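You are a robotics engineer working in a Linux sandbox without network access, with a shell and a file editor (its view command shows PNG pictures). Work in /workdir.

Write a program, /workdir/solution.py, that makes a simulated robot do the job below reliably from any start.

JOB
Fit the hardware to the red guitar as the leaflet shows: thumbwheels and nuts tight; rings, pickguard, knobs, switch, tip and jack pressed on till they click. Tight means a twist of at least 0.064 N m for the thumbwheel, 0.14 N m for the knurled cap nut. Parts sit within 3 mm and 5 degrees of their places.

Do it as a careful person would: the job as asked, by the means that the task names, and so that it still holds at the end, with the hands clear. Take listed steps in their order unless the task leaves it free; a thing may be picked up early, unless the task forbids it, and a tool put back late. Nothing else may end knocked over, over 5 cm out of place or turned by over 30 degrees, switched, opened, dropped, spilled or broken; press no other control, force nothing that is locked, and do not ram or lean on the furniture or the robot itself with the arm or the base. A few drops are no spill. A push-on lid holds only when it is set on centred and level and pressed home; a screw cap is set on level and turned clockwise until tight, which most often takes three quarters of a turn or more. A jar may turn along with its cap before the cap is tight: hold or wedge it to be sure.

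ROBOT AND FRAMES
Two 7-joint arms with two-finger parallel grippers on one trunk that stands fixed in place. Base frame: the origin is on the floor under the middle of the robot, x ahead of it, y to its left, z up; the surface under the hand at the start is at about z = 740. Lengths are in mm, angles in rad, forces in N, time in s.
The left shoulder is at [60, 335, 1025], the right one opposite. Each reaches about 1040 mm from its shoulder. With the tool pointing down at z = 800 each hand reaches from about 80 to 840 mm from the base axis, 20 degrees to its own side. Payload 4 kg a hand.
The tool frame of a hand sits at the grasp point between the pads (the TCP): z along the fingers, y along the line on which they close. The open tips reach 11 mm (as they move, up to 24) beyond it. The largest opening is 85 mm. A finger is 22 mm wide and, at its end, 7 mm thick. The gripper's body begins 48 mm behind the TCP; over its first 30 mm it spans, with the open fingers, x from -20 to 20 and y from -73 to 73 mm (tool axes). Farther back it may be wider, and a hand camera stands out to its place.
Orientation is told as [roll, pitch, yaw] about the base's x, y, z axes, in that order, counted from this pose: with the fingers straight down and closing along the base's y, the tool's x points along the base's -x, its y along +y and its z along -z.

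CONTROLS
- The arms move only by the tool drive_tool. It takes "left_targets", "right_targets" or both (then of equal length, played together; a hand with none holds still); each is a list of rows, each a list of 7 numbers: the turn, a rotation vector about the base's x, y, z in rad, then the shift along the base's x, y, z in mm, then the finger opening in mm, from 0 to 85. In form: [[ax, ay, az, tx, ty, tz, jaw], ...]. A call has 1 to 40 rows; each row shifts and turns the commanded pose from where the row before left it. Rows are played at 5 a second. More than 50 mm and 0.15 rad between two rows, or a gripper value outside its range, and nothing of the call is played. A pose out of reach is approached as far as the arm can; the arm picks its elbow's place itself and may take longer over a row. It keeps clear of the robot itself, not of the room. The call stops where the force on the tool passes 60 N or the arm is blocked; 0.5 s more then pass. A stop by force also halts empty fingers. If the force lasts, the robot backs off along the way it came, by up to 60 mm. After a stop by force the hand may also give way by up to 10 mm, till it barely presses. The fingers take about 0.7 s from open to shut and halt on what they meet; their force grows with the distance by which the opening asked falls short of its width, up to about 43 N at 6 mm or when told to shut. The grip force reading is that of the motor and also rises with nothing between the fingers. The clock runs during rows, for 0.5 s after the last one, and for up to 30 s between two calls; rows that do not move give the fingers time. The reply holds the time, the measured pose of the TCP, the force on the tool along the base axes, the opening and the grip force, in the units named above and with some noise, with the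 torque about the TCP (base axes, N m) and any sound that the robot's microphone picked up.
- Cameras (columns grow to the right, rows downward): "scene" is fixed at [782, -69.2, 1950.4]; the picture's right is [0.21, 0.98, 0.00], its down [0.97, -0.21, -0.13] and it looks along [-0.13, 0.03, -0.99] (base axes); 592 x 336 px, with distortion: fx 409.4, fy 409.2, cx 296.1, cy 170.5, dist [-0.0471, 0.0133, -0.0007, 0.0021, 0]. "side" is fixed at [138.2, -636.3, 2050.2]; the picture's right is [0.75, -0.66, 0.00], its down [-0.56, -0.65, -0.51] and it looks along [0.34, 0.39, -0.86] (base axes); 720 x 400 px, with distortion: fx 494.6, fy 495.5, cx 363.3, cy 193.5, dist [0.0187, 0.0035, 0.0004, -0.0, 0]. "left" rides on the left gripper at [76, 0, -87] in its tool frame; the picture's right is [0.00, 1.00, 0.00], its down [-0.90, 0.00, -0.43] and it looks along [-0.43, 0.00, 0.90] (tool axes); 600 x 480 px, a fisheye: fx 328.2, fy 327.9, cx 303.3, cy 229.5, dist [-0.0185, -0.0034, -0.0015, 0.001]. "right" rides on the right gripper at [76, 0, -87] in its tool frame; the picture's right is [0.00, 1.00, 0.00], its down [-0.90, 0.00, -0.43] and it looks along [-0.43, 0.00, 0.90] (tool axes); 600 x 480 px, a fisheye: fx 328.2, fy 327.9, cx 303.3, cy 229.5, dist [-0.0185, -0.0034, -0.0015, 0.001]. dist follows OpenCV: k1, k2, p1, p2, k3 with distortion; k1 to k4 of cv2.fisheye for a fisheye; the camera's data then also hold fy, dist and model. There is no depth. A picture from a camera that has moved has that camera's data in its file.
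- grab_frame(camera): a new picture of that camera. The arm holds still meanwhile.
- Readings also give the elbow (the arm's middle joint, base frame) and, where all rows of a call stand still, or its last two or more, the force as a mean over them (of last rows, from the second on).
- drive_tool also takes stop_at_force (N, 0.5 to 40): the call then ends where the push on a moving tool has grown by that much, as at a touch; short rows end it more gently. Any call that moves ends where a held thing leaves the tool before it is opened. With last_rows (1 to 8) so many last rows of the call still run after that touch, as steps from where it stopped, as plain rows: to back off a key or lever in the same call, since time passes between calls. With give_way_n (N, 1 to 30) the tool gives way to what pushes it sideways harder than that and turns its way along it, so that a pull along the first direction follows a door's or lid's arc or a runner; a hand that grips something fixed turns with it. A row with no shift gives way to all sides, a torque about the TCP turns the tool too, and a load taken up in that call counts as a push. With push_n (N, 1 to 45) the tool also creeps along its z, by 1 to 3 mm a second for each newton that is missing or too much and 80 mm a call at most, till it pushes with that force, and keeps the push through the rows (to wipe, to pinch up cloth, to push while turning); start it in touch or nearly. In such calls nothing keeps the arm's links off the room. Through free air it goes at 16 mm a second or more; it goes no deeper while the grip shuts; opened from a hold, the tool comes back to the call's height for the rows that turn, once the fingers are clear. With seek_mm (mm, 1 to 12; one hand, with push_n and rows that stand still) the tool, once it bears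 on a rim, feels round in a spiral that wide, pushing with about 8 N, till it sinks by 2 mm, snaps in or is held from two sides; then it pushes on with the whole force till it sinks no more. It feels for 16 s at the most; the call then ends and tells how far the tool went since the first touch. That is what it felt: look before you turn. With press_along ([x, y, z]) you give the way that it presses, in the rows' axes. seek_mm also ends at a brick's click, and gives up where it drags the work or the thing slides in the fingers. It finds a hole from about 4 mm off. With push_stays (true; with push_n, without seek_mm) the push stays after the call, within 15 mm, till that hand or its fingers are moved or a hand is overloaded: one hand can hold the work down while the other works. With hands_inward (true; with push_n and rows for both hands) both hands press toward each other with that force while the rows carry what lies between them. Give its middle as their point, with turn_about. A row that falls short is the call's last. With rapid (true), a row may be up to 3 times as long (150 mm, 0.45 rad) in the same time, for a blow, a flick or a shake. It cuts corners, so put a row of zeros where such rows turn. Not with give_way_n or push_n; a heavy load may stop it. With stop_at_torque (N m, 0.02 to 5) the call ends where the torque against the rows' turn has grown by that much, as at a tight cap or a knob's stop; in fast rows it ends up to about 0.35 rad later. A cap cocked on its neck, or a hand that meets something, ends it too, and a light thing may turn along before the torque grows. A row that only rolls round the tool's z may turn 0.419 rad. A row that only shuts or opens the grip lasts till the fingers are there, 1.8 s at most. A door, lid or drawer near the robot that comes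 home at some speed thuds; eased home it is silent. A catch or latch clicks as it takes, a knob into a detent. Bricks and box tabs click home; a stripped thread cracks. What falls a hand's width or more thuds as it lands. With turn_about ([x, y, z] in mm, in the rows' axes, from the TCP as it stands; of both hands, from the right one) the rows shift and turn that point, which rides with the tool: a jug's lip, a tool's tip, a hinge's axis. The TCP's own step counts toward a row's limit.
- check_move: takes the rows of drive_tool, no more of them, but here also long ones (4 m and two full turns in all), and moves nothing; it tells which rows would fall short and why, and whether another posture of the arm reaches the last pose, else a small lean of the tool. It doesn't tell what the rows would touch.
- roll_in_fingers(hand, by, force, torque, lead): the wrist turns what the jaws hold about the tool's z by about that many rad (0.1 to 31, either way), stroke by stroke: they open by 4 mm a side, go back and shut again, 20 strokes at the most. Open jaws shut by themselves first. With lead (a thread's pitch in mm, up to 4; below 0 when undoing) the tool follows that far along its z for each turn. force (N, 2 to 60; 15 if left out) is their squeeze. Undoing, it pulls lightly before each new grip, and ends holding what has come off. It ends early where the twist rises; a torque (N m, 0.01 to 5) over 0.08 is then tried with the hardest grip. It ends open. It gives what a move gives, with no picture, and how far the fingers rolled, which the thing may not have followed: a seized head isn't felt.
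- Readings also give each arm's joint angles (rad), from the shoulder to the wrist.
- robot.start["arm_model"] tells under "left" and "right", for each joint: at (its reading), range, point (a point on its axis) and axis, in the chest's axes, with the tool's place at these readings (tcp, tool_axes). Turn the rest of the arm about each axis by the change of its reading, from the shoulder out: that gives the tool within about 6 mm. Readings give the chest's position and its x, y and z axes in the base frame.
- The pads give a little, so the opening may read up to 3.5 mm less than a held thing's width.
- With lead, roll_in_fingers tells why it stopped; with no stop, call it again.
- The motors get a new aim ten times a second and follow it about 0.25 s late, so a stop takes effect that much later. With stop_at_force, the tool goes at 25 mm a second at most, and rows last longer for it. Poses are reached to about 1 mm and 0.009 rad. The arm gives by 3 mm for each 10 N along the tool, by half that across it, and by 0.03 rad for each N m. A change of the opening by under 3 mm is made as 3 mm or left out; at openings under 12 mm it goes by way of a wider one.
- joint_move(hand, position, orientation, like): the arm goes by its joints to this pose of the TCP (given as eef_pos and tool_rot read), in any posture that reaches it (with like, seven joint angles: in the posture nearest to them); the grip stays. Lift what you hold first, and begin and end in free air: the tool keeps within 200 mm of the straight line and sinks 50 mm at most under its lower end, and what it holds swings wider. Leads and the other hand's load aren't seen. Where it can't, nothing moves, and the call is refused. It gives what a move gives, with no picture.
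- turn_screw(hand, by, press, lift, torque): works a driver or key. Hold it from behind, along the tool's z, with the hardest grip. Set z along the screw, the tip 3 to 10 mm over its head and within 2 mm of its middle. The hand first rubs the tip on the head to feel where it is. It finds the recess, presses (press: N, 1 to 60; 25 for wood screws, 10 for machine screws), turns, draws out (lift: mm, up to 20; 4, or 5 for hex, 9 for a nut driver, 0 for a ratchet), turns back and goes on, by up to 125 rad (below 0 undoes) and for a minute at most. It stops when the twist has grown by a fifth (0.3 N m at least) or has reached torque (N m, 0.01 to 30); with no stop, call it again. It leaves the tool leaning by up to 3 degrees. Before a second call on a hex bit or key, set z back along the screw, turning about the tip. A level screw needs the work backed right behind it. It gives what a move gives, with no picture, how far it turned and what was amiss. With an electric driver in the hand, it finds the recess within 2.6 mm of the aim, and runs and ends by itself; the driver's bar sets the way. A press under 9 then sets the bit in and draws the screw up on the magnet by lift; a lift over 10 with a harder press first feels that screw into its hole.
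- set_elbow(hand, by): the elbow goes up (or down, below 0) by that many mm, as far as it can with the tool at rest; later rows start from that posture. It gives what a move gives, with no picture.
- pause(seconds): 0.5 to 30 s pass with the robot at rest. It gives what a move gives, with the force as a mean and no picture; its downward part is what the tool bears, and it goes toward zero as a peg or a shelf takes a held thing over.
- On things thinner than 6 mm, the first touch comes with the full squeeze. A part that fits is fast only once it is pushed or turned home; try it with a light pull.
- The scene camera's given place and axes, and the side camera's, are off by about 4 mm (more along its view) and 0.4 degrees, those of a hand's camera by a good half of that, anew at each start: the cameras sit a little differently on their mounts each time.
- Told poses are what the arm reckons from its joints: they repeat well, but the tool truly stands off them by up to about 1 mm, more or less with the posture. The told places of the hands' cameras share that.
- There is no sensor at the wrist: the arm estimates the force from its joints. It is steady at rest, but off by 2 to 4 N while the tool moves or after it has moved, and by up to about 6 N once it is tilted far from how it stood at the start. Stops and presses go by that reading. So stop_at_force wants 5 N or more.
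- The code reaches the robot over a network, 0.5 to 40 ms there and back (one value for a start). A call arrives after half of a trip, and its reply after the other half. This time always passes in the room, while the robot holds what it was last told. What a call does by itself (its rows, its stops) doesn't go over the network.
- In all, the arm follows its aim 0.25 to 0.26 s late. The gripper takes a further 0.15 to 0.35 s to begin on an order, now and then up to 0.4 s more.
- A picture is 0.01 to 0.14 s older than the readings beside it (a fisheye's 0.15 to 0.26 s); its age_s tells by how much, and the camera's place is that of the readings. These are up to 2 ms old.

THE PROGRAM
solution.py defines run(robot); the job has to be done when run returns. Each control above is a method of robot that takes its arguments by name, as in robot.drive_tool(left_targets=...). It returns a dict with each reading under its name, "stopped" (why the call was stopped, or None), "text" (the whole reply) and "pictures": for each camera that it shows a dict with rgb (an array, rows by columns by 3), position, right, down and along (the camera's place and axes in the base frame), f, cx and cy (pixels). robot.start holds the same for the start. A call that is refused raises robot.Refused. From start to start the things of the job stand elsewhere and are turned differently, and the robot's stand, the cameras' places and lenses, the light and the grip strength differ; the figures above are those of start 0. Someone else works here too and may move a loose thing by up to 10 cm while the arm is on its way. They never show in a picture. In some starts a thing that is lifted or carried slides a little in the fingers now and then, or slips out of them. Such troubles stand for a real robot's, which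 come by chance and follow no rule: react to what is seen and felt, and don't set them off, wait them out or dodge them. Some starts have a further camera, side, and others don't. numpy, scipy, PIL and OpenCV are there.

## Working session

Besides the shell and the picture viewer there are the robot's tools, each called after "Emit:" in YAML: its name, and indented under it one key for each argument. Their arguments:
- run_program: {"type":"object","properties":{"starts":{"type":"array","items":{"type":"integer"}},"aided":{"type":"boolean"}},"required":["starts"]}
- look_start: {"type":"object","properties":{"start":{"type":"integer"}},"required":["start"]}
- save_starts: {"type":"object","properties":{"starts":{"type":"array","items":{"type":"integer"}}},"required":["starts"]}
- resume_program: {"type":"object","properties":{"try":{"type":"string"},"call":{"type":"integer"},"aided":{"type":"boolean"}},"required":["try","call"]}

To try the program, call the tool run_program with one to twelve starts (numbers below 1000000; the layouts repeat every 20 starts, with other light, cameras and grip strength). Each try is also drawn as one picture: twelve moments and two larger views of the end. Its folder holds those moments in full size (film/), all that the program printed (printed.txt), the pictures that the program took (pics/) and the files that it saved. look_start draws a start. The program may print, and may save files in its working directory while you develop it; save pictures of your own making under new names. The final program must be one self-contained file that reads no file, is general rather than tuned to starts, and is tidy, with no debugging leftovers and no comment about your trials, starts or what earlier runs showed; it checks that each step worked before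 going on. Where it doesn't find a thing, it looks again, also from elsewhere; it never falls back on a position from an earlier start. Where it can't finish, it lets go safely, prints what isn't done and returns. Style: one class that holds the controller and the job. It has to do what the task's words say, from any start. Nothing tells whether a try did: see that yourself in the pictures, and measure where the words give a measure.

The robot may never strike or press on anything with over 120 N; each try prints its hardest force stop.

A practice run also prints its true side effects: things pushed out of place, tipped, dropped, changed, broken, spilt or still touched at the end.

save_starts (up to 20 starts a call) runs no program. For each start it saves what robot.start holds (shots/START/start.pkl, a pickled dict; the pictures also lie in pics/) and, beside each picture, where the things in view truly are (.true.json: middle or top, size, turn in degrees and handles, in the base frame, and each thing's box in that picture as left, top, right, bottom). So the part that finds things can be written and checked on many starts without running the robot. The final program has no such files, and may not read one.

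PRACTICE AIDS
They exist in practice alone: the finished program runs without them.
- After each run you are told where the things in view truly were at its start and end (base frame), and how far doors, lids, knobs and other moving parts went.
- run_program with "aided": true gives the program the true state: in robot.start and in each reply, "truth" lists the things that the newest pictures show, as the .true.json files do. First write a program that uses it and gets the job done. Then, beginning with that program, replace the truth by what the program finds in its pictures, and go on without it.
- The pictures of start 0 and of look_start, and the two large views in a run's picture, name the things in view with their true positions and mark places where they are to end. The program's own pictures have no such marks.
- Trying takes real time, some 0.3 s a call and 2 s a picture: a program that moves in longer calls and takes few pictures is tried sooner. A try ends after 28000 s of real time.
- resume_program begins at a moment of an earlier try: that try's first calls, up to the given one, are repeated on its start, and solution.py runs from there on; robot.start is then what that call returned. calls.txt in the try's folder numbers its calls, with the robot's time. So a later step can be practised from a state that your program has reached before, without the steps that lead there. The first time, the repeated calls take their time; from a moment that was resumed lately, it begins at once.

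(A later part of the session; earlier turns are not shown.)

```bash
cd /workdir && cat src/f_job.py
```

```text
class GuitarJob:
    """Drives one hand at a time, keeps a map of the table, and fits the parts in the leaflet's order.

    A step that goes wrong raises RuntimeError; the part is then looked for and taken anew."""

    def __init__(self, robot):
        self.robot, self.state = robot, robot.start
        self.hand, self.aim, self.jaw = None, None, 85.0
        self.mounts = {}
        self.guitar = self.cells = self.table = self.clutter = self.free = None
        self.loose, self.fitted = [], []
        self.load = self.last_seen = None
        self.clicked = False

    # The job

    def run(self):
        try:
            self.survey()
            for number, step in enumerate(STEPS, 1):
                self.install(step)
                print(f"{number} of {len(STEPS)}: the {step.name} is fitted")
        except (RuntimeError, LookupError, self.robot.Refused) as trouble:
            print(f"Not done ({trouble}):", ", ".join(step.name for step in STEPS[len(self.fitted):]))
        self.finish()

    def install(self, step):
        """Fits one part; where it lies badly for that, it is first set down in a better way."""
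        troubles = 0
        for _ in range(16):
            try:
                if self.load:
                    self.put_aside()
                thing = self.locate(step.name)
                if not thing:
                    raise LookupError(f"no {step.name} is to be seen")
                scene, seat = self.scene(thing), self.seat(step)
                plan = best_fitting(thing.name, thing.pose, seat, scene)
                if plan:
                    self.take_hold(thing, plan)
                    self.clicked = not self.lift(length((thing.pose - seat)[:2, 3]) < 3)
                    if not self.clicked:
                        self.put_on(step)
                    self.confirm(step, self.pose() @ self.load.held, self.fasten(step))
                    return
                plan = plan_staging(thing.name, thing.pose, seat, scene, troubles)
                if not plan:
                    raise RuntimeError("the hands can't get at it")
                self.take_hold(thing, plan)
                self.lift(False)
                self.set_down(plan.spot)
            except (RuntimeError, self.robot.Refused) as trouble:
                print(f"The {step.name}: {trouble}")
                troubles += 1
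        raise RuntimeError(f"the {step.name} could not be fitted")

    def finish(self):
        """Sets down what is still held and takes the hand away."""
        try:
            if self.load:
                self.put_aside()
            self.park()
        except (RuntimeError, self.robot.Refused) as trouble:
            print(f"The hand could not be cleared: {trouble}")

    # The map

    def ground(self):
        """The heights of the table, the boards and the guitar's body."""
        def outline(points):
            return carry(self.guitar, np.pad(points, ((0, 0), (0, 1))))

        ground = fill(self.table.copy(), self.cells, outline(GUITAR_OUTLINE), TABLE + BODY)
        for hollow in (*CAVITIES.values(), NECK_POCKET):
            fill(ground, self.cells, outline(hollow), TABLE + BODY - HOLLOW)
        return ground

    def scene(self, but=None):
        heights = np.maximum(self.ground(), np.where(self.clutter > 0, self.clutter, -np.inf))
        stamp(heights, self.cells, POSTS + PEGS, self.guitar)
        for shape, pose in self.things(but):
            stamp(heights, self.cells, shape.solids, pose)
        return scene_of(self.cells, heights)

    def things(self, but=None, near=None):
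        """The shapes and poses of the known parts, or of those near a point."""
        things = [(SHAPES[part.name], self.guitar @ part.pose) for part in self.fitted]
        things += [(SHAPES[thing.name], thing.pose) for thing in self.loose if thing is not but]
        return [(shape, pose) for shape, pose in things if near is None or length(pose[:3, 3] - near) < shape.radius + 70]

    def enter(self, name, pose):
        """Puts a part that the hand has let go of on the map, as the one to go on with."""
        self.loose.append(SimpleNamespace(name=name, pose=settled(name, pose), sure=2.0, rivals=[]))

    def on_guitar(self, thing):
        middle = carry(thing.pose, SHAPES[thing.name].middle)
        return look_up(self.ground(), self.cells, middle[None])[0] > TABLE + BOARD

    def carrier(self, step):
        return next((part for part in self.fitted if part.name == step.on), None)

    def seat(self, step):
        return self.guitar @ (self.carrier(step).pose @ step.seat if step.on else step.seat)

    # Looking

    def look(self):
        """A calibrated view from the working hand, which is at rest."""
        view = make_view(self.robot.grab_frame(camera=self.hand)["pictures"][self.hand])
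        view.tool = self.aim = self.pose()
        place_view(view, view.tool @ self.mounts[self.hand] if self.hand in self.mounts else view.told)
        gripper_shade(view, view.tool, self.width())
        read_tints(view)
        return view

    def look_at(self, point, heading, distance):
        hands = sorted(SIDE, key=lambda hand: length(point[:2] - (60, 335 * SIDE[hand])) - 120 * (hand == self.hand))
        scene = self.scene()
        for hand in hands:
            pose = plan_view(hand, point, heading, distance, self.mounts[hand], scene)
            if pose is not None:
                self.use(hand)
                self.travel(pose)
                return self.look()
        raise RuntimeError("it is out of the cameras' reach")

    def survey(self):
        """Looks over the table, calibrates both hand cameras, and maps the guitar, the boards and the parts."""
        self.use("left")
        self.use("right")
        shape, views = guitar_model(), []
        for x, y in ((450, -40), (600, -40), (450, 100), (450, -180)):
            self.move(tool((x, y, 980)))
            guitar, share = find_guitar([self.look()], shape)
            if share > 0.45:
                break
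        else:
            raise RuntimeError("the guitar was not found")
        for hand in ("right", "left"):
            self.use(hand)
            views += self.sweep(guitar[:2, 3])
        self.guitar, _ = find_guitar(views, shape)
        self.cells = grid(self.guitar[:2, 3] - (300, 740), self.guitar[:2, 3] + (460, 740), 2)
        self.table, self.clutter, self.free = find_ground(views, self.cells, self.guitar)
        self.discover(views, self.ground() <= TABLE + BOARD)

    def sweep(self, middle):
        """Views of the working hand's half of the table; the finger pads in them calibrate its camera."""
        side, views = SIDE[self.hand], []
        poses = [tool((x, 40 * side, 980)) for x in (450, 600)]
        poses += [tool((middle[0] + x, middle[1] + y * side, 930), 0, 0.25 * (x > 0))
                  for x, y in ((0, 330), (-130, 330), (-130, 500), (0, 500), (130, 500), (130, 330))]
        for pose in poses:
            self.move(pose)
            views.append(self.look())
        self.move(poses[2])
        told = inverse(views[0].tool) @ views[0].told
        mount, share = camera_mount(views[2:], told, self.width())
        self.mounts[self.hand] = mount if share > 0.5 else told
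        for view in views:
            place_view(view, view.tool @ self.mounts[self.hand])
            gripper_shade(view, view.tool, self.width())
            read_tints(view)
        return views

    def discover(self, views, where, sought=None):
        """Adds the parts that some views show on some cells to the map; on the guitar only the sought kind counts."""
        names = {step.name for step in STEPS[len(self.fitted):]}
        views = [without(view, self.things()) for view in views]
        for readings in find_parts(views, names, self.cells, self.ground(), self.free & where):
            thing = readings[0]
            thing.rivals = readings[1:4]
            if thing.name == sought or not self.on_guitar(thing):
                self.loose.append(thing)
            self.clutter[shadow(self.cells, thing.name, thing.pose, 10) & self.free] = 0

    def search(self, name, turn_number):
        """Looks for a part: first around where it was last seen, then all over the table from ever new sides."""
        heading = 2.0 * turn_number
        if self.last_seen is not None:
            middle, self.last_seen = self.last_seen, None
            views = [self.look_at(middle, heading + by, 260) for by in all_round(3)]
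            self.discover(views, np.linalg.norm(self.cells.places - middle[:2], axis=2) < 170, name)
            return
        views = []
        for side in (-1, 1):
            for x, y in ((0, 100), (-130, 300), (-130, 480), (20, 480), (170, 480), (170, 300), (20, 300)):
                views.append(self.look_at(self.guitar[:3, 3] + (x, side * y, -BODY), heading + len(views), 280))
        if turn_number > 1:
            self.loose = []
        self.discover(views, True, name)

    def locate(self, name):
        """A loose part of a kind, seen from close by."""
        for turn_number in range(4):
            while True:
                doubted = [t for t in self.loose if any(r.name == name and r.sure > 0.6 * t.sure for r in [t] + t.rivals)]
                if not doubted:
                    break
                thing = self.inspect(max(doubted, key=lambda t: t.sure * (t.name == name)))
                if thing and thing.name == name:
                    return thing
            self.search(name, turn_number)
        return None

    def inspect(self, thing):
        """Looks at a loose thing from two sides and corrects the map; returns what lies there, if anything."""
        middle = carry(thing.pose, SHAPES[thing.name].middle)
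        axis = thing.pose[:2, 2] if abs(thing.pose[2, 2]) < 0.7 else (middle[:2] - (60, np.sign(middle[1]) * 335))[::-1] * (1, -1)
        distance = 125 + 0.8 * SHAPES[thing.name].radius
        views = [self.look_at(middle, np.arctan2(axis[1], axis[0]) + by, distance) for by in (0, PI)]
        self.loose = [other for other in self.loose if other is not thing]
        ground, others = self.ground(), self.things(near=middle)
        readings = [examine(guess.name, pose, views, self.cells, ground, others)
                    for guess in [thing] + thing.rivals for pose in variants(guess, guess is thing, self.cells, ground)]
        if max(reading.sure for reading in readings) < 0.3:
            near = np.linalg.norm(self.cells.places - middle[:2], axis=2) < SHAPES[thing.name].radius + 25
            names = {step.name for step in STEPS[len(self.fitted):]}
            readings += sum(find_parts([without(view, others) for view in views], names, self.cells, ground, near), [])
        best = max(readings, key=lambda reading: reading.sure)
        if best.sure < 0.13:
            self.last_seen = middle
            return None
        best.pose, best.rivals = settled(best.name, best.pose), []
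        self.report = sorted(readings, key=lambda reading: -reading.sure)
        self.loose.append(best)
        return best

    def sight_guitar(self, view, others):
        """Corrects the guitar's pose from a close view."""
        parts = [(SHAPES[part.name], part.pose) for part in self.fitted]
        shape = above(joined([(guitar_model([part.name for part in self.fitted]), np.eye(4))] + parts), -0.2)
        pose, share = fit(shape, self.guitar, [view], (0.002, 0.002, 0.01, 2, 2, 0.5), (5, 3, 2, 2), others)
        if share < 0.3:
            pose, share = max(((pose, share), *(fit(shape, shifted(self.guitar, (x, y, 0)), [view], (0.002, 0.002, 0.04, 6, 6, 0.5),
                                                    (10, 6, 4, 3, 2, 2), others)
                               for x in (-6, 0, 6) for y in (-6, 0, 6))), key=lambda result: result[1])
        if share > 0.2:
            self.guitar = level(*pose[:3, 3], yaw_of(pose)) if tilt_of(pose) > 0.008 else pose
        return share

    def sight_load(self, view):
        """Corrects the held part's pose in the hand; tells how far it lies from where it was gripped."""
        load, shape = self.load, SHAPES[self.load.name]
        gripped = view.tool @ load.gripped
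        spread = (0.03, 0.03, 0.03 if load.hold.across is not None else 0.001, 1, 1, 0.5)
        pose, share = fit(shape, view.tool @ load.held, [view], spread, (5, 4, 3, 2, 2), expected=gripped)
        for x in (-8, -4, 4, 8) if share < 0.55 else ():
            start = view.tool @ frame((0.8 * x, 0, 0.6 * x)) @ load.gripped
            other, other_share = fit(shape, start, [view], (0.1, 0.1, spread[2], 3, 3, 3), (6, 4, 3, 2, 2))
            if other_share > 1.25 * share:
                pose, share = other, other_share / 1.25
        load.held = inverse(view.tool) @ pose
        ends = np.vstack([(0, 0, 0), shape.middle])
        return np.linalg.norm(carry(pose, ends) - carry(gripped, ends), axis=1).max(), share

    # Handling

    def take_hold(self, thing, plan):
        """Checks from above that a part still lies there, and grips it."""
        shape, hold = SHAPES[thing.name], plan.hold
        self.use(plan.hand)
        over = shifted(thing.pose @ plan.grasp, 40 * UP)
        self.travel(shifted(over, max(8 - hand_room(self.scene(), over, 85, 85, True), 0) * UP))
        view, others = self.look(), self.things(thing, thing.pose[:3, 3])
        if examine(thing.name, thing.pose, [view], self.cells, self.ground(), others).sure < 0.05:
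            raise RuntimeError("it is no longer where it was seen")
        pose, _ = fit(shape, thing.pose, [view], (0.002, 0.002, 0.03, 1.5, 1.5, 0.1), (5, 4, 3, 2, 2), others)
        grasp = pose @ plan.grasp
        way_in = unit(UP - grasp[2, 1] * grasp[:3, 1])
        self.move(shifted(grasp, 36 * way_in), plan.opening)
        self.move(grasp, step=5, stop_at_force=9)
        if length(self.pose()[:3, 3] - grasp[:3, 3]) > 2.5:
            self.move(shifted(grasp, 36 * way_in), step=10)
            raise RuntimeError("the fingers met something on their way to it")
        self.grip(0)
        if not -4.5 < self.width() - hold.width < 2.5:
            self.grip(plan.opening)
            raise RuntimeError("the fingers did not close on it")
        held = squeezed(hold, pose, self.pose())
        self.load = SimpleNamespace(name=thing.name, hold=hold, held=held, gripped=held, width=self.width())
        self.loose = [other for other in self.loose if other is not thing]

    def lift(self, seated):
        """Lifts the gripped part with a light pull; tells whether it came. Only a seated one may hold fast."""
        start = self.aim
        self.move(shifted(start, 10 * UP), step=2.5, settle=0, stop_at_force=10)
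        if not self.state["stopped"]:
            return True
        self.move(start, step=2.5)
        if not seated:
            self.enter(self.load.name, self.pose() @ self.load.held)
            self.let_go(8)
            raise RuntimeError("it is caught on something")
        return False

    def set_down(self, pose):
        """Lowers the held part to a pose on a flat top and lets go of it."""
        self.travel(shifted(pose @ inverse(self.load.held), 18 * UP))
        self.sight_load(self.look())
        self.move(shifted(self.aim, -21 * UP), step=2, settle=0, stop_at_force=6)
        name, pose = self.load.name, self.pose() @ self.load.held
        self.let_go(10)
        self.enter(name, pose)

    def put_aside(self):
        """Sets the held part down on the nearest free place."""
        load, scene = self.load, self.scene()
        for lean in KINDS[load.name].lies:
            rest = laid_down(load.name, load.held, lean)
            places = [] if rest is None else spots(self.hand, load.name, load.hold, load.held, rest, scene, self.aim[:3, 3], self.hand)
            if places:
                return self.set_down(places[0])
        raise RuntimeError("there is no place to set it down")

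    def let_go(self, spare):
        """Takes the push off, opens the fingers a little and draws them up."""
        width, self.load = self.width(), None
        self.ease()
        self.grip(width + spare)
        self.aim = self.pose()
        self.move(shifted(self.aim, 30 * UP), step=10, settle=0)

    def over(self, step, height):
        """The hand pose near its present one that holds the part at a height above its seat."""
        load, seat = self.load, self.seat(step)
        repeats = KINDS[load.name].repeats
        yaw = yaw_of(inverse(seat) @ self.aim @ load.held)
        return seat @ level(0, 0, height, round(yaw / repeats) * repeats if repeats else yaw) @ inverse(load.held)

    def height(self, step):
        return (inverse(self.seat(step)) @ self.pose() @ self.load.held)[2, 3]

    def put_on(self, step):
        """Brings the held part over its seat, lines it up by sight and lowers it till it rests there."""
        fits = FITS[step.name]
        poses, costs = seatings(self.hand, step.name, self.load.held, self.seat(step), self.scene())
        self.travel(shifted(poses[costs.argmin()], (fits.entry + 10) * UP))
        for _ in range(3):
            for height in (fits.entry + 4, fits.entry + 2):
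                self.line_up(step)
                self.move(self.over(step, height), step=10)
            self.move(self.over(step, fits.rest - 5), step=2, settle=0, stop_at_force=7)
            self.push(6)
            caught = fits.rest + min(0.55 * (fits.entry - fits.rest), 2) if fits.click is None else fits.entry - 2.5
            if self.height(step) > caught:
                self.push(10, seek_mm=3)
            if self.height(step) < caught:
                return
            self.ease()
            self.move(self.over(step, fits.entry + 8), step=5)
        raise RuntimeError("it does not go onto its seat")

    def line_up(self, step):
        """Sights the held part and what it goes onto in one picture."""
        view = self.look()
        slid, share = self.sight_load(view)
        if slid > 2 or share < 0.2 or abs(self.width() - self.load.width) > 2:
            raise RuntimeError("it has slid in the fingers")
        others = [(SHAPES[step.name], view.tool @ self.load.held)]
        self.sight_guitar(view, others)
        if step.on:
            part = self.carrier(step)
            shape = above(SHAPES[part.name], -part.pose[2, 3] - 0.2)
            pose, share = fit(shape, self.guitar @ part.pose, [view], (0.001, 0.001, 0.004, 0.5, 0.5, 0.05), (3, 2, 2),
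                              others + [thing for thing in self.things(near=self.seat(step)[:3, 3]) if thing[0] is not SHAPES[part.name]])
            if share > 0.25:
                part.pose = inverse(self.guitar) @ pose

    def fasten(self, step):
        """Makes the held part fast on its seat and lets go of it; tells whether it was felt or heard to be."""
        fits = FITS[step.name]
        if fits.torque:
            return self.screw_down(step)
        if fits.click is not None:
            return self.press_home(step)
        self.let_go(7)
        return True

    def screw_down(self, step):
        """Turns the part down its thread till it has twice stood well over the twist that makes it tight."""
        fits, seat = FITS[step.name], self.seat(step)
        rise = self.pose()[2, 3] - seat[2, 3] - self.height(step)
        to_go, stops = min(self.height(step), fits.rest), 0
        self.ease()
        self.load = None
        for _ in range(8):
            self.hear(self.robot.roll_in_fingers(hand=self.hand, by=min(25.0, 2 * PI * max(to_go, 0) / PITCH + 6),
                                                 force=15, torque=fits.torque, lead=PITCH))
            self.aim, self.jaw = self.pose(), self.width()
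            to_go -= PITCH * float(self.state.get("fingers rolled", 0)) / (2 * PI)
            stopped = self.state["stopped"] or ""
            stops += ("twist" in stopped or "too hard" in stopped) and to_go < 1
            if stops == 2 or to_go < -4 or "nothing" in stopped:
                break
            self.move(tool(seat[:3, 3] + (rise + max(to_go, 0)) * UP, lean_and_spin(self.aim)[1]), step=5)
        self.move(shifted(self.aim, 30 * UP), step=10, settle=0)
        return stops == 2

    def press_home(self, step):
        """Presses harder and harder till the part clicks: in the grip, and failing that with the fingertips."""
        for force in (14, 20, 26, 32):
            if not self.clicked:
                self.push(force)
        self.let_go(7)
        if not self.clicked:
            opening, seat = FITS[step.name].click, self.seat(step)
            top = seat[2, 3] + SHAPES[step.name].skin[:, 2].max() + fingertip(opening)
            self.move(frame((*self.aim[:2, 3], top + 12), self.aim[:3, :3]), step=10)
            self.grip(opening)
            self.move(shifted(self.aim, -40 * UP), step=2, settle=0, stop_at_force=7)
            for force in (20, 30, 40):
                if not self.clicked:
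                    self.push(force)
            self.ease()
            self.move(shifted(self.aim, 30 * UP), step=10, settle=0)
        return self.clicked

    def confirm(self, step, released, fast):
        """Checks in pictures that a part sits on its seat, and enters it on the map."""
        repeats = KINDS[step.name].repeats
        turned = level(0, 0, 0, round(yaw_of(inverse(self.seat(step)) @ released) / repeats) * repeats if repeats else 0)
        self.grip(85)
        for heading in (None, PI / 2, -PI / 2) if fast else ():
            view = self.look() if heading is None else self.look_at(self.seat(step)[:3, 3], heading, 150)
            self.sight_guitar(view, [(SHAPES[step.name], self.seat(step))])
            seat = self.seat(step) @ turned
            shape = above(SHAPES[step.name], self.guitar[2, 3] - seat[2, 3] - 0.2)
            pose, share = fit(shape, seat, [view], (0.02, 0.02, 0.02 if repeats else 0.001, 1, 1, 1), (6, 4, 3, 2, 2),
                              self.things(near=seat[:3, 3]))
            self.report = (share, (inverse(seat) @ pose)[:3, 3], tilt_of(inverse(seat) @ pose))
            if share > 0.25 and length(pose[:3, 3] - seat[:3, 3]) < 2.2 and tilt_of(pose) < 0.07:
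                self.loose = [thing for thing in self.loose if not self.on_guitar(thing)]
                self.fitted.append(SimpleNamespace(name=step.name, pose=inverse(self.guitar) @ seat))
                return
        self.enter(step.name, released)
        raise RuntimeError("it does not sit on its seat" if fast else "it did not come fast")

    # Moving

    def pose(self):
        turned = Rotation.from_euler("xyz", self.state[f"{self.hand}_tool_rot"]).as_matrix()
        return frame(self.state[f"{self.hand}_eef_pos"], turned @ POINTING_DOWN)

    def width(self):
        return float(np.clip(self.state[f"{self.hand}_grip_width"], 0, 85.3))

    def twist(self):
        return PI - self.state[f"{self.hand}_joint angles"][6]

    def hear(self, reply):
        self.state = reply
        self.clicked |= any(sound in str(reply.get("heard")) for sound in ("snap", "click"))

    def use(self, hand):
        """Makes a hand the working one; the other waits at its side."""
        if hand != self.hand:
            if self.hand:
                self.park()
            self.hand, self.jaw = hand, 85.0
            self.aim = self.pose()

    def park(self):
        pose = tool((330, 560 * SIDE[self.hand], 1000), 0.5 * SIDE[self.hand])
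        if self.cells is None:
            self.move(pose)
        else:
            self.travel(pose)

    def move(self, pose, jaw=None, step=48, settle=2, **options):
        """Takes the working hand straight to a pose and lets it settle there for some rows."""
        self.jaw = float(np.clip(self.jaw if jaw is None else jaw, 0, 85))
        poses = [*way_between(self.hand, self.aim, pose, self.twist(), step), *[pose] * settle]
        rows = [[*map(float, turn_of(b @ inverse(a))), *map(float, (b - a)[:3, 3]), self.jaw]
                for a, b in zip(poses, poses[1:])]
        for first in range(0, len(rows), 40):
            self.hear(self.robot.drive_tool(**{f"{self.hand}_targets": rows[first:first + 40]}, **options))
            if self.state["stopped"]:
                break
        astray = length((self.pose() - pose)[:3, 3]) + 50 * length(turn_of(self.pose() @ inverse(pose)))
        self.aim = self.pose() if self.state["stopped"] or "push_n" in options or astray > 4 else pose
        if self.load and self.width() < 1.5:
            self.load, self.last_seen = None, np.r_[self.aim[:2, 3], TABLE + BOARD]
            raise RuntimeError("it slipped out of the fingers")
        if self.state["stopped"] and not options:
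            raise RuntimeError(f"the arm {self.state['stopped']}")

    def grip(self, opening):
        self.move(self.aim, opening, settle=3)

    def push(self, force, **options):
        self.move(self.aim, settle=6, push_n=force, press_along=[0, 0, -1], **options)

    def ease(self):
        """Draws the commanded pose back by as much as the arm gives under its push."""
        push = self.state[f"{self.hand}_contact_force"][2]
        if push > 2:
            self.move(shifted(self.aim, GIVE * push * UP), settle=1)
            self.aim = self.pose()

    def travel(self, goal):
        """Takes the working hand to a pose over all that is in the way; an empty hand arrives wide open."""
        width = round(self.width())
        points = np.vstack(hand_points(width, width) + (carry(self.load.held, SHAPES[self.load.name].skin),)
                           if self.load else hand_points(85, 0))
        corners = plan_route(self.hand, self.aim, goal, self.twist(), self.scene(), points)
        for number, corner in enumerate(corners):
            if length(corner - self.aim) > 0.01 and length(corner - goal) > 0.01:
                self.move(corner, settle=0)
            if number == 0 and not self.load and self.jaw < 85:
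                self.move(self.aim, 85, settle=0)
        for _ in range(3):
            self.move(goal)
            if self.aim is goal:
                return
        raise RuntimeError("the arm does not get there")


def run(robot):
    GuitarJob(robot).run()
```

```bash
cd /workdir && cat src/cb_find.py
```

```text
# Finding things

def grid(low, high, step):
    """Cells over a stretch of the table, their rows along x."""
    x, y = np.meshgrid(np.arange(low[0], high[0], step), np.arange(low[1], high[1], step), indexing="ij")
    return SimpleNamespace(low=np.array(low[:2], float), step=step, places=np.dstack([x, y]), shape=x.shape)


def fill(image, cells, outline, value):
    corners = np.round((np.asarray(outline)[:, 1::-1] - cells.low[::-1]) / cells.step * 16).astype(np.int32)
    cv2.fillPoly(image, [corners], float(value), shift=4)
    return image


def look_up(image, cells, points):
    return sample(image, (points[..., 1::-1] - cells.low[::-1]) / cells.step, False)


def chart(views, cells, z, paints, reach=1.3):
    """For each paint, how well the views agree that the cells show it at a height."""
    points = np.dstack([cells.places, np.broadcast_to(z, cells.shape)]).reshape(-1, 3)
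    sums, weights = np.zeros((len(paints), len(points))), np.zeros(len(points))
    for view in views:
        to = points - view.pose[:3, 3]
        near = np.flatnonzero(to[:, 0] ** 2 + to[:, 1] ** 2 < (reach * to[:, 2]) ** 2)
        tints = tints_at(view, points[near])
        weight = (tints > 0) * (200 / np.linalg.norm(to[near], axis=1)) ** 2
        weights[near] += weight
        for total, paint in zip(sums, paints):
            total[near] += weight * np.log(0.1 + 0.9 * suit(paint, tints))
    agreed = (np.exp(sums / np.maximum(weights, 1e-9)) - 0.1) / 0.9
    return np.where(weights > 0, agreed, np.nan).astype(np.float32).reshape(-1, *cells.shape)


def correlate(image, kernel):
    return cv2.filter2D(np.nan_to_num(image), -1, kernel.astype(np.float32), borderType=cv2.BORDER_CONSTANT)


def find_guitar(views, shape):
    """The guitar's pose, from its red outline and its cavities, and the share of its edges that were found."""
    cells = grid((200, -600), (1100, 600), 4)
    red, = chart(views, cells, TABLE + BODY, ["red"], 2.0)
    around = grid((-260, -260), (261, 261), 4)
    guesses = []
    for yaw in np.arange(0, 2 * PI, PI / 40):
        axes = turn((0, 0, yaw))[:2, :2].T
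        body = fill(np.zeros(around.shape), around, GUITAR_OUTLINE @ axes, 1)
        kernel = 2 * body - cv2.dilate(body, np.ones((13, 13)))
        for outline in CAVITIES.values():
            fill(kernel, around, outline @ axes, -1)
        scores = correlate(red - 0.4, kernel)
        guesses.append((scores.max(), level(*cells.places.reshape(-1, 2)[scores.argmax()], TABLE + BODY, yaw)))
    guess = max(guesses, key=lambda g: g[0])[1]
    views = best_views(views, guess[:3, 3], 3, False)
    return max((fit(shape, guess @ level(x, y, 0), views, (0.002, 0.002, 0.06, 8, 8, 0.5), (12, 8, 5, 3, 2, 2))
                for x, y in ((0, 0), (5, 5), (5, -5), (-5, 5), (-5, -5))), key=lambda result: result[1])


def best_views(views, point, count, inside=True):
    """The nearest views that show a point."""
    showing = [v for v in views if not inside or tints_at(v, np.reshape(point, (1, 3)))[0] > 0]
    return sorted(showing, key=lambda v: length(v.pose[:3, 3] - point))[:count]


def blobs(mask, least):
    count, labels, stats, _ = cv2.connectedComponentsWithStats(mask.astype(np.uint8), connectivity=4)
    return [labels == i for i in range(1, count) if stats[i, cv2.CC_STAT_AREA] >= least]


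def round_patch(size):
    return cv2.getStructuringElement(cv2.MORPH_ELLIPSE if size > 4 else cv2.MORPH_RECT, (size, size))


def opened(mask, size):
    return cv2.morphologyEx(mask.astype(np.uint8), cv2.MORPH_OPEN, round_patch(size)) > 0


def find_boards(views, cells):
    """The outlines of the wooden boards that the parts are laid out on."""
    wood, = chart(views, cells, TABLE + BOARD, ["wood"])
    outlines = []
    for blob in blobs(opened(wood > 0.5, 3), 12000 / cells.step ** 2):
        middle, size, angle = cv2.minAreaRect(cells.places[blob].astype(np.float32))
        outlines.append(cv2.boxPoints((middle, np.add(size, 2 * cells.step), angle)).astype(float))
    return outlines


def pattern(name, lean):
    """What a lying part shows from above: points inside its outline, with their paints."""
    shape = SHAPES[name]
    rest = frame(axes=turn((0, lean, 0)))
    rest[:3, 3] = -np.r_[carry(rest, shape.middle)[:2], carry(rest, shape.skin)[:, 2].min()]
    step = 1.5 if shape.radius < 30 else 3.0
    places = grid((-shape.radius, -shape.radius), (shape.radius, shape.radius), step).places.reshape(-1, 2)
    eye, solids = carry(inverse(rest), (0, 0, 4000)), shape.solids + shape.marks
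    depth, which = cast(solids, eye, unit(carry(inverse(rest), np.pad(places, ((0, 0), (0, 1)))) - eye))
    paints = np.array([PAINTS.index(s.paint) for s in solids])[which[which >= 0]]
    repeats = KINDS[name].repeats if lean in (0, PI) else 2 * PI
    yaws = np.linspace(0, repeats, max(1, round(repeats * max(shape.radius, 25) / 7)), endpoint=False)
    return SimpleNamespace(name=name, rest=rest, places=places[which >= 0], paints=paints, yaws=yaws,
                           area=len(paints) * step ** 2, layer=int(4000 - depth[which >= 0].mean() > 13))


PATTERNS = [pattern(name, lean) for name in SHAPES for lean in KINDS[name].lies]


def guesses(blob, names, evidence, cells, ground):
    """The poses of parts that best explain a blob in the charts, the best first."""
    area = blob.sum() * cells.step ** 2
    hull = fill(np.zeros(cells.shape), cells, convex_hull(cells, blob), 1)
    middles = np.argwhere(hull)
    stride = int(np.sqrt(len(middles) / 500)) + 1
    middles = middles[~np.any(middles % stride, 1)]
    found = []
    for shown in PATTERNS:
        if shown.name in names and 0.12 * area < shown.area < 1.8 * area:
            turned = (shown.places @ (1, 1j) / cells.step) * np.exp(1j * shown.yaws)[:, None]
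            offsets = (np.round(turned.real) + shown.paints * cells.shape[0]) * cells.shape[1] + np.round(turned.imag)
            scores = np.array([evidence[shown.layer].take(
                (middles @ (cells.shape[1], 1))[:, None] + offset, mode="clip").mean(1) for offset in offsets.astype(int)])
            for half in np.array_split(np.arange(len(scores)), 2 if shown.yaws[-1] > PI else 1):
                yaw, middle = np.unravel_index(scores[half].argmax(), scores[half].shape)
                cell = tuple(middles[middle])
                found.append(SimpleNamespace(
                    name=shown.name, gain=scores[half].max() * shown.area,
                    pose=level(*cells.places[cell], ground[cell], shown.yaws[half[yaw]]) @ shown.rest))
    return sorted(found, key=lambda guess: -guess.gain)


def likeness(shape, pose, views, others=()):
    """How well pictures show a model's paints within its outline, and something else around it."""
    inner, outer = [], []
    for view in views:
        pixels = project(view, carry(pose, shape.skin))
        low, high = pixels.min(0) - 7, pixels.max(0) + 7
        stride = max(1.0, np.sqrt(np.prod(high - low) / 2500))
        pixels = grid(low, high, stride).places
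        tints = sample(view.tints, pixels, False).astype(int)
        rays, eye = rays_of(view, pixels.reshape(-1, 2)), view.pose[:3, 3]
        solids = shape.solids + shape.marks
        depth, which = cast(solids, carry(inverse(pose), eye), rays @ pose[:3, :3])
        for other, at in others:
            met = cast(other.solids, carry(inverse(at), eye), rays @ at[:3, :3])[0]
            tints[(met < depth).reshape(tints.shape)] = 0
        which = which.reshape(tints.shape)
        apart = stride * cv2.distanceTransform((which < 0).astype(np.uint8), cv2.DIST_L2, 3)
        outer.append(1 - suit("thing", tints[(apart > 2) & (apart < 5 + stride) & (tints > 0)]))
        for number, solid in enumerate(solids):
            inner.append(suit(solid.paint, tints[(which == number) & (tints > 0)]))
    inner, outer = np.concatenate(inner), np.concatenate(outer)
    return (inner.mean(), outer.mean()) if min(len(inner), len(outer)) > 20 else (0.0, 0.0)


def convex_hull(cells, mask):
    return cv2.convexHull(cells.places[mask].astype(np.float32))[:, 0]


def find_ground(views, cells, guitar):
    """The heights of the table and its boards (-inf beside it) and of the big things that are no part of the job."""
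    table, raised, red = chart(views, cells, TABLE + 2, ["table", "raised", "red"], 1.7)
    ground = fill(np.full(cells.shape, -np.inf, np.float32), cells, convex_hull(cells, opened(table > 0.5, 7)), TABLE)
    for outline in find_boards(views, cells):
        fill(ground, cells, outline, TABLE + BOARD)
    body = fill(np.zeros(cells.shape), cells, carry(guitar, np.pad(GUITAR_OUTLINE, ((0, 0), (0, 1)))), 1)
    raised = (raised > 0.5) & (ground == TABLE) & (cv2.dilate(body, np.ones((13, 13))) == 0)
    raised = cv2.medianBlur(raised.astype(np.uint8), 5)
    clutter, free = np.zeros(cells.shape, np.float32), ground > 0
    for blob in blobs(opened(raised, round(80 / cells.step)), 1):
        blob = blob.astype(np.uint8)
        for _ in range(round(30 / cells.step)):
            blob = cv2.dilate(blob, None) & raised
        if np.nanmean(red[blob > 0]) < 0.05:
            rise = np.minimum(6 + 1.2 * cells.step * cv2.distanceTransform(blob, cv2.DIST_L2, 3), 45) * blob
            free &= ~opened(blob, round(30 / cells.step))
        else:
            rise = leaflet_rise(cells, convex_hull(cells, blob > 0), guitar[:2, 3])
            free &= rise == 0
        clutter = np.maximum(clutter, (TABLE + rise) * (rise > 0))
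    return ground, clutter, free


def leaflet_rise(cells, footprint, guitar):
    """How high the leaflet stands: it leans back from the edge that faces the guitar."""
    corners = cv2.approxPolyDP(footprint, 8, True)[:, 0]
    sides = list(zip(corners, np.roll(corners, -1, 0)))
    start, end = min(sides, key=lambda side: length((side[0] + side[1]) / 2 - guitar) - length(side[1] - side[0]))
    way = unit(end - start)
    back = way[::-1] * (1, -1) * np.sign(way[::-1] * (1, -1) @ (start - guitar))
    along, behind = (cells.places - start) @ way, (cells.places - start) @ back
    reach = ((footprint - start) @ way)[(footprint - start) @ back < 60]
    return np.clip(2.2 * (behind + 4), 0, 285) * ((along > reach.min() - 4) & (along < reach.max() + 4) & (behind < 290))


def rests(shape, pose, cells, ground):
    """The poses near a given one in which a part may rest on the ground."""
    middle = carry(pose, shape.middle)
    skin = carry(pose, shape.skin) - middle
    leans = np.clip(14 / shape.radius, 0.3, 0.8) * np.linspace(-1, 1, 21)
    turns = Rotation.from_rotvec([(x, y, 0) for x in leans for y in leans]).as_matrix()
    points = skin @ turns.transpose(0, 2, 1) + middle * (1, 1, 0)
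    heights = (look_up(ground, cells, points) - points[..., 2]).max(1).astype(np.float32).reshape(21, 21)
    heights += 0.3 * np.hypot(*np.meshgrid(leans, leans))
    lowest = np.pad((heights == cv2.erode(heights, np.ones((7, 7))))[1:-1, 1:-1], 1).ravel()
    chosen = sorted(np.flatnonzero(lowest), key=heights.take)[:2] + [len(turns) // 2]
    return [frame((*middle[:2], heights.take(i)), turns[i]) @ frame(-middle) @ pose for i in dict.fromkeys(chosen)]


def edge_shares(shape, pose, views, others):
    """The share of a model's edges that the views show, and that of its marks in the view that shows them best."""
    found, worth, marks = 0.0, 1e-6, []
    for view in views:
        edges = seek_edges(shape, pose, view, 2, others)
        hit, mark = edges.found * np.exp(-0.5 * edges.offset ** 2), edges.mark
        found, worth = found + hit[~mark] @ edges.worth[~mark], worth + edges.worth[~mark].sum()
        facing = unit(view.pose[:3, 3] - edges.points) @ pose[:3, :3] * shape.edges[edges.index, 6:9]
        mark &= facing.sum(1) > 0.4
        if mark.sum() > 6:
            marks.append(hit[mark].mean())
    return found / worth, max(marks, default=None)


def bore_contrast(name, pose, views):
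    """How much darker than all around it a picture is where a round part's underside has its bore; None if unseen."""
    contrasts = []
    bore = next((mark for mark in SHAPES[name].marks if mark.paint == "bore" and mark.low < 0), None)
    for view in views if bore and not KINDS[name].repeats else ():
        if unit(view.pose[:3, 3] - pose[:3, 3]) @ pose[:3, 2] < -0.3:
            rim = np.pad(bore.outline, ((0, 0), (0, 1)))
            pixels = project(view, carry(pose, np.vstack([0.35 * rim, 1.55 * rim])))
            if sample(view.clear, pixels, False).all():
                light = sample(view.image, pixels + grid((-2, -2), (2.1, 2.1), 1).places.reshape(-1, 1, 2)).sum(2) + 20
                inner, outer = np.split(light, 2, axis=1)
                contrasts.append(np.log(np.sort(outer, axis=1)[:, 1] / inner.mean(1)).max())
    return max(contrasts, default=None)


def examine(name, pose, views, cells, ground, others=(), reaches=(7, 5, 3, 2, 2)):
    """A part fitted to the views from a guessed pose, with how sure that is."""
    shape = SHAPES[name]
    views = best_views(views, carry(pose, shape.middle), 4)
    if not views:
        return SimpleNamespace(name=name, pose=pose, sure=0.0)
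    pose, _ = fit(shape, pose, views, (0.05, 0.05, 0.2, 6, 6, 1.5), reaches, others)
    share, marks = edge_shares(shape, pose, views, others)
    inside, around = likeness(shape, pose, views, others)
    skin = carry(pose, shape.skin)
    under = look_up(ground, cells, skin)
    gap = (skin[:, 2] - under).min() if under.min() <= TABLE + BOARD else 3
    usual = np.interp(tilt_of(pose), (0.1, 0.5, 1.6, 2.6), (1, 0.85, 0.8, 0.6))
    marked = 1 if marks is None else 0.75 + 0.9 * marks
    sure = share * inside * around * usual * marked / (1 + (gap / 5) ** 2)
    return SimpleNamespace(name=name, pose=pose, sure=float(sure), terms=(share, inside, around, marks or -1, gap))


def variants(reading, flipped, cells, ground):
    """Poses that a part may have which was read in some pose: at rest near it, and perhaps the other way round."""
    shape, pose = SHAPES[reading.name], reading.pose
    middle = carry(pose, shape.middle)
    turns = []
    if flipped and (tilt_of(pose) > 0.7 or KINDS[reading.name].repeats > PI):
        turns.append(PI * UP)
    if flipped and PI in KINDS[reading.name].lies and abs(pose[2, 2]) > 0.7:
        turns.append(PI * pose[:3, 0])
    return ([pose] + [frame(middle, turn(by)) @ frame(-middle) @ pose for by in turns]
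            + (rests(shape, pose, cells, ground)[:2] if flipped else []))


def settled(name, pose):
    """A fitted pose made exact where the part evidently lies on a flat top."""
    shape, tilt = SHAPES[name], tilt_of(pose)
    lean = min(KINDS[name].lies, key=lambda lean: abs(lean - tilt))
    if abs(lean - tilt) * shape.radius < 2.5:
        middle = carry(pose, shape.middle)
        pose = frame(middle, turn(unit(np.cross(UP, pose[:3, 2])) * (lean - tilt))) @ frame(-middle) @ pose
    gap = min((carry(pose, shape.skin)[:, 2].min() - TABLE - z for z in (0, BOARD, BODY)), key=abs)
    return shifted(pose, -gap * UP) if abs(gap) < 2.5 else pose


def without(view, things):
    """A view that is blind where it shows some known things."""
    view = SimpleNamespace(**vars(view))
    view.tints = view.tints.copy()
    for shape, pose in things:
        if unit(carry(view.into, pose[:3, 3]))[2] > 0.3:
            outline = cv2.convexHull(np.round(project(view, carry(pose, shape.skin))).astype(np.int32))
            cv2.fillConvexPoly(view.tints, outline, 0)
            cv2.polylines(view.tints, [outline], True, 0, 5)
    return view


def shadow(cells, name, pose, margin=0):
    """The cells that a part covers."""
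    mask = fill(np.zeros(cells.shape, np.uint8), cells,
                cv2.convexHull(carry(pose, SHAPES[name].skin)[:, :2].astype(np.float32))[:, 0], 1)
    size = 2 * round(margin / cells.step) + 1
    return cv2.dilate(mask, np.ones((size, size))) > 0


def find_parts(views, names, cells, ground, free):
    """Explains what lies on the free cells as parts: for each thing, its likeliest readings, the best first."""
    ground = np.maximum(ground, TABLE)
    base = cv2.blur(cv2.dilate(ground, np.ones((5, 5))), (5, 5))
    charts = [np.nan_to_num(chart(views, cells, base + rise, PAINTS)) for rise in (6, 16)]
    thing = PAINTS.index("thing")
    evidence = [0.6 * (c[thing] * free) + 0.6 * (c * free) - 0.5 for c in charts]
    taken = (np.maximum(charts[0][thing], charts[1][thing]) > 0.5) & free
    waiting, things = blobs(opened(taken, 2), 100 / cells.step ** 2), []
    while waiting:
        blob = waiting.pop()
        tries = guesses(blob, names, evidence, cells, base)
        tries = [g for g in tries[:16] if g.gain > max(0.55 * tries[0].gain, 25)]
        readings = sorted((examine(g.name, pose, views, cells, ground)
                           for g in tries for pose in rests(SHAPES[g.name], g.pose, cells, ground)),
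                          key=lambda reading: -reading.sure)
        if readings and readings[0].sure > 0.12:
            things.append(readings)
            covered = shadow(cells, readings[0].name, readings[0].pose, 2)
            for layer in evidence:
                layer[:, covered] = -0.3
            if (blob & covered).any():
                waiting += blobs(opened(blob & ~covered, 4), 130 / cells.step ** 2)
    return things
```

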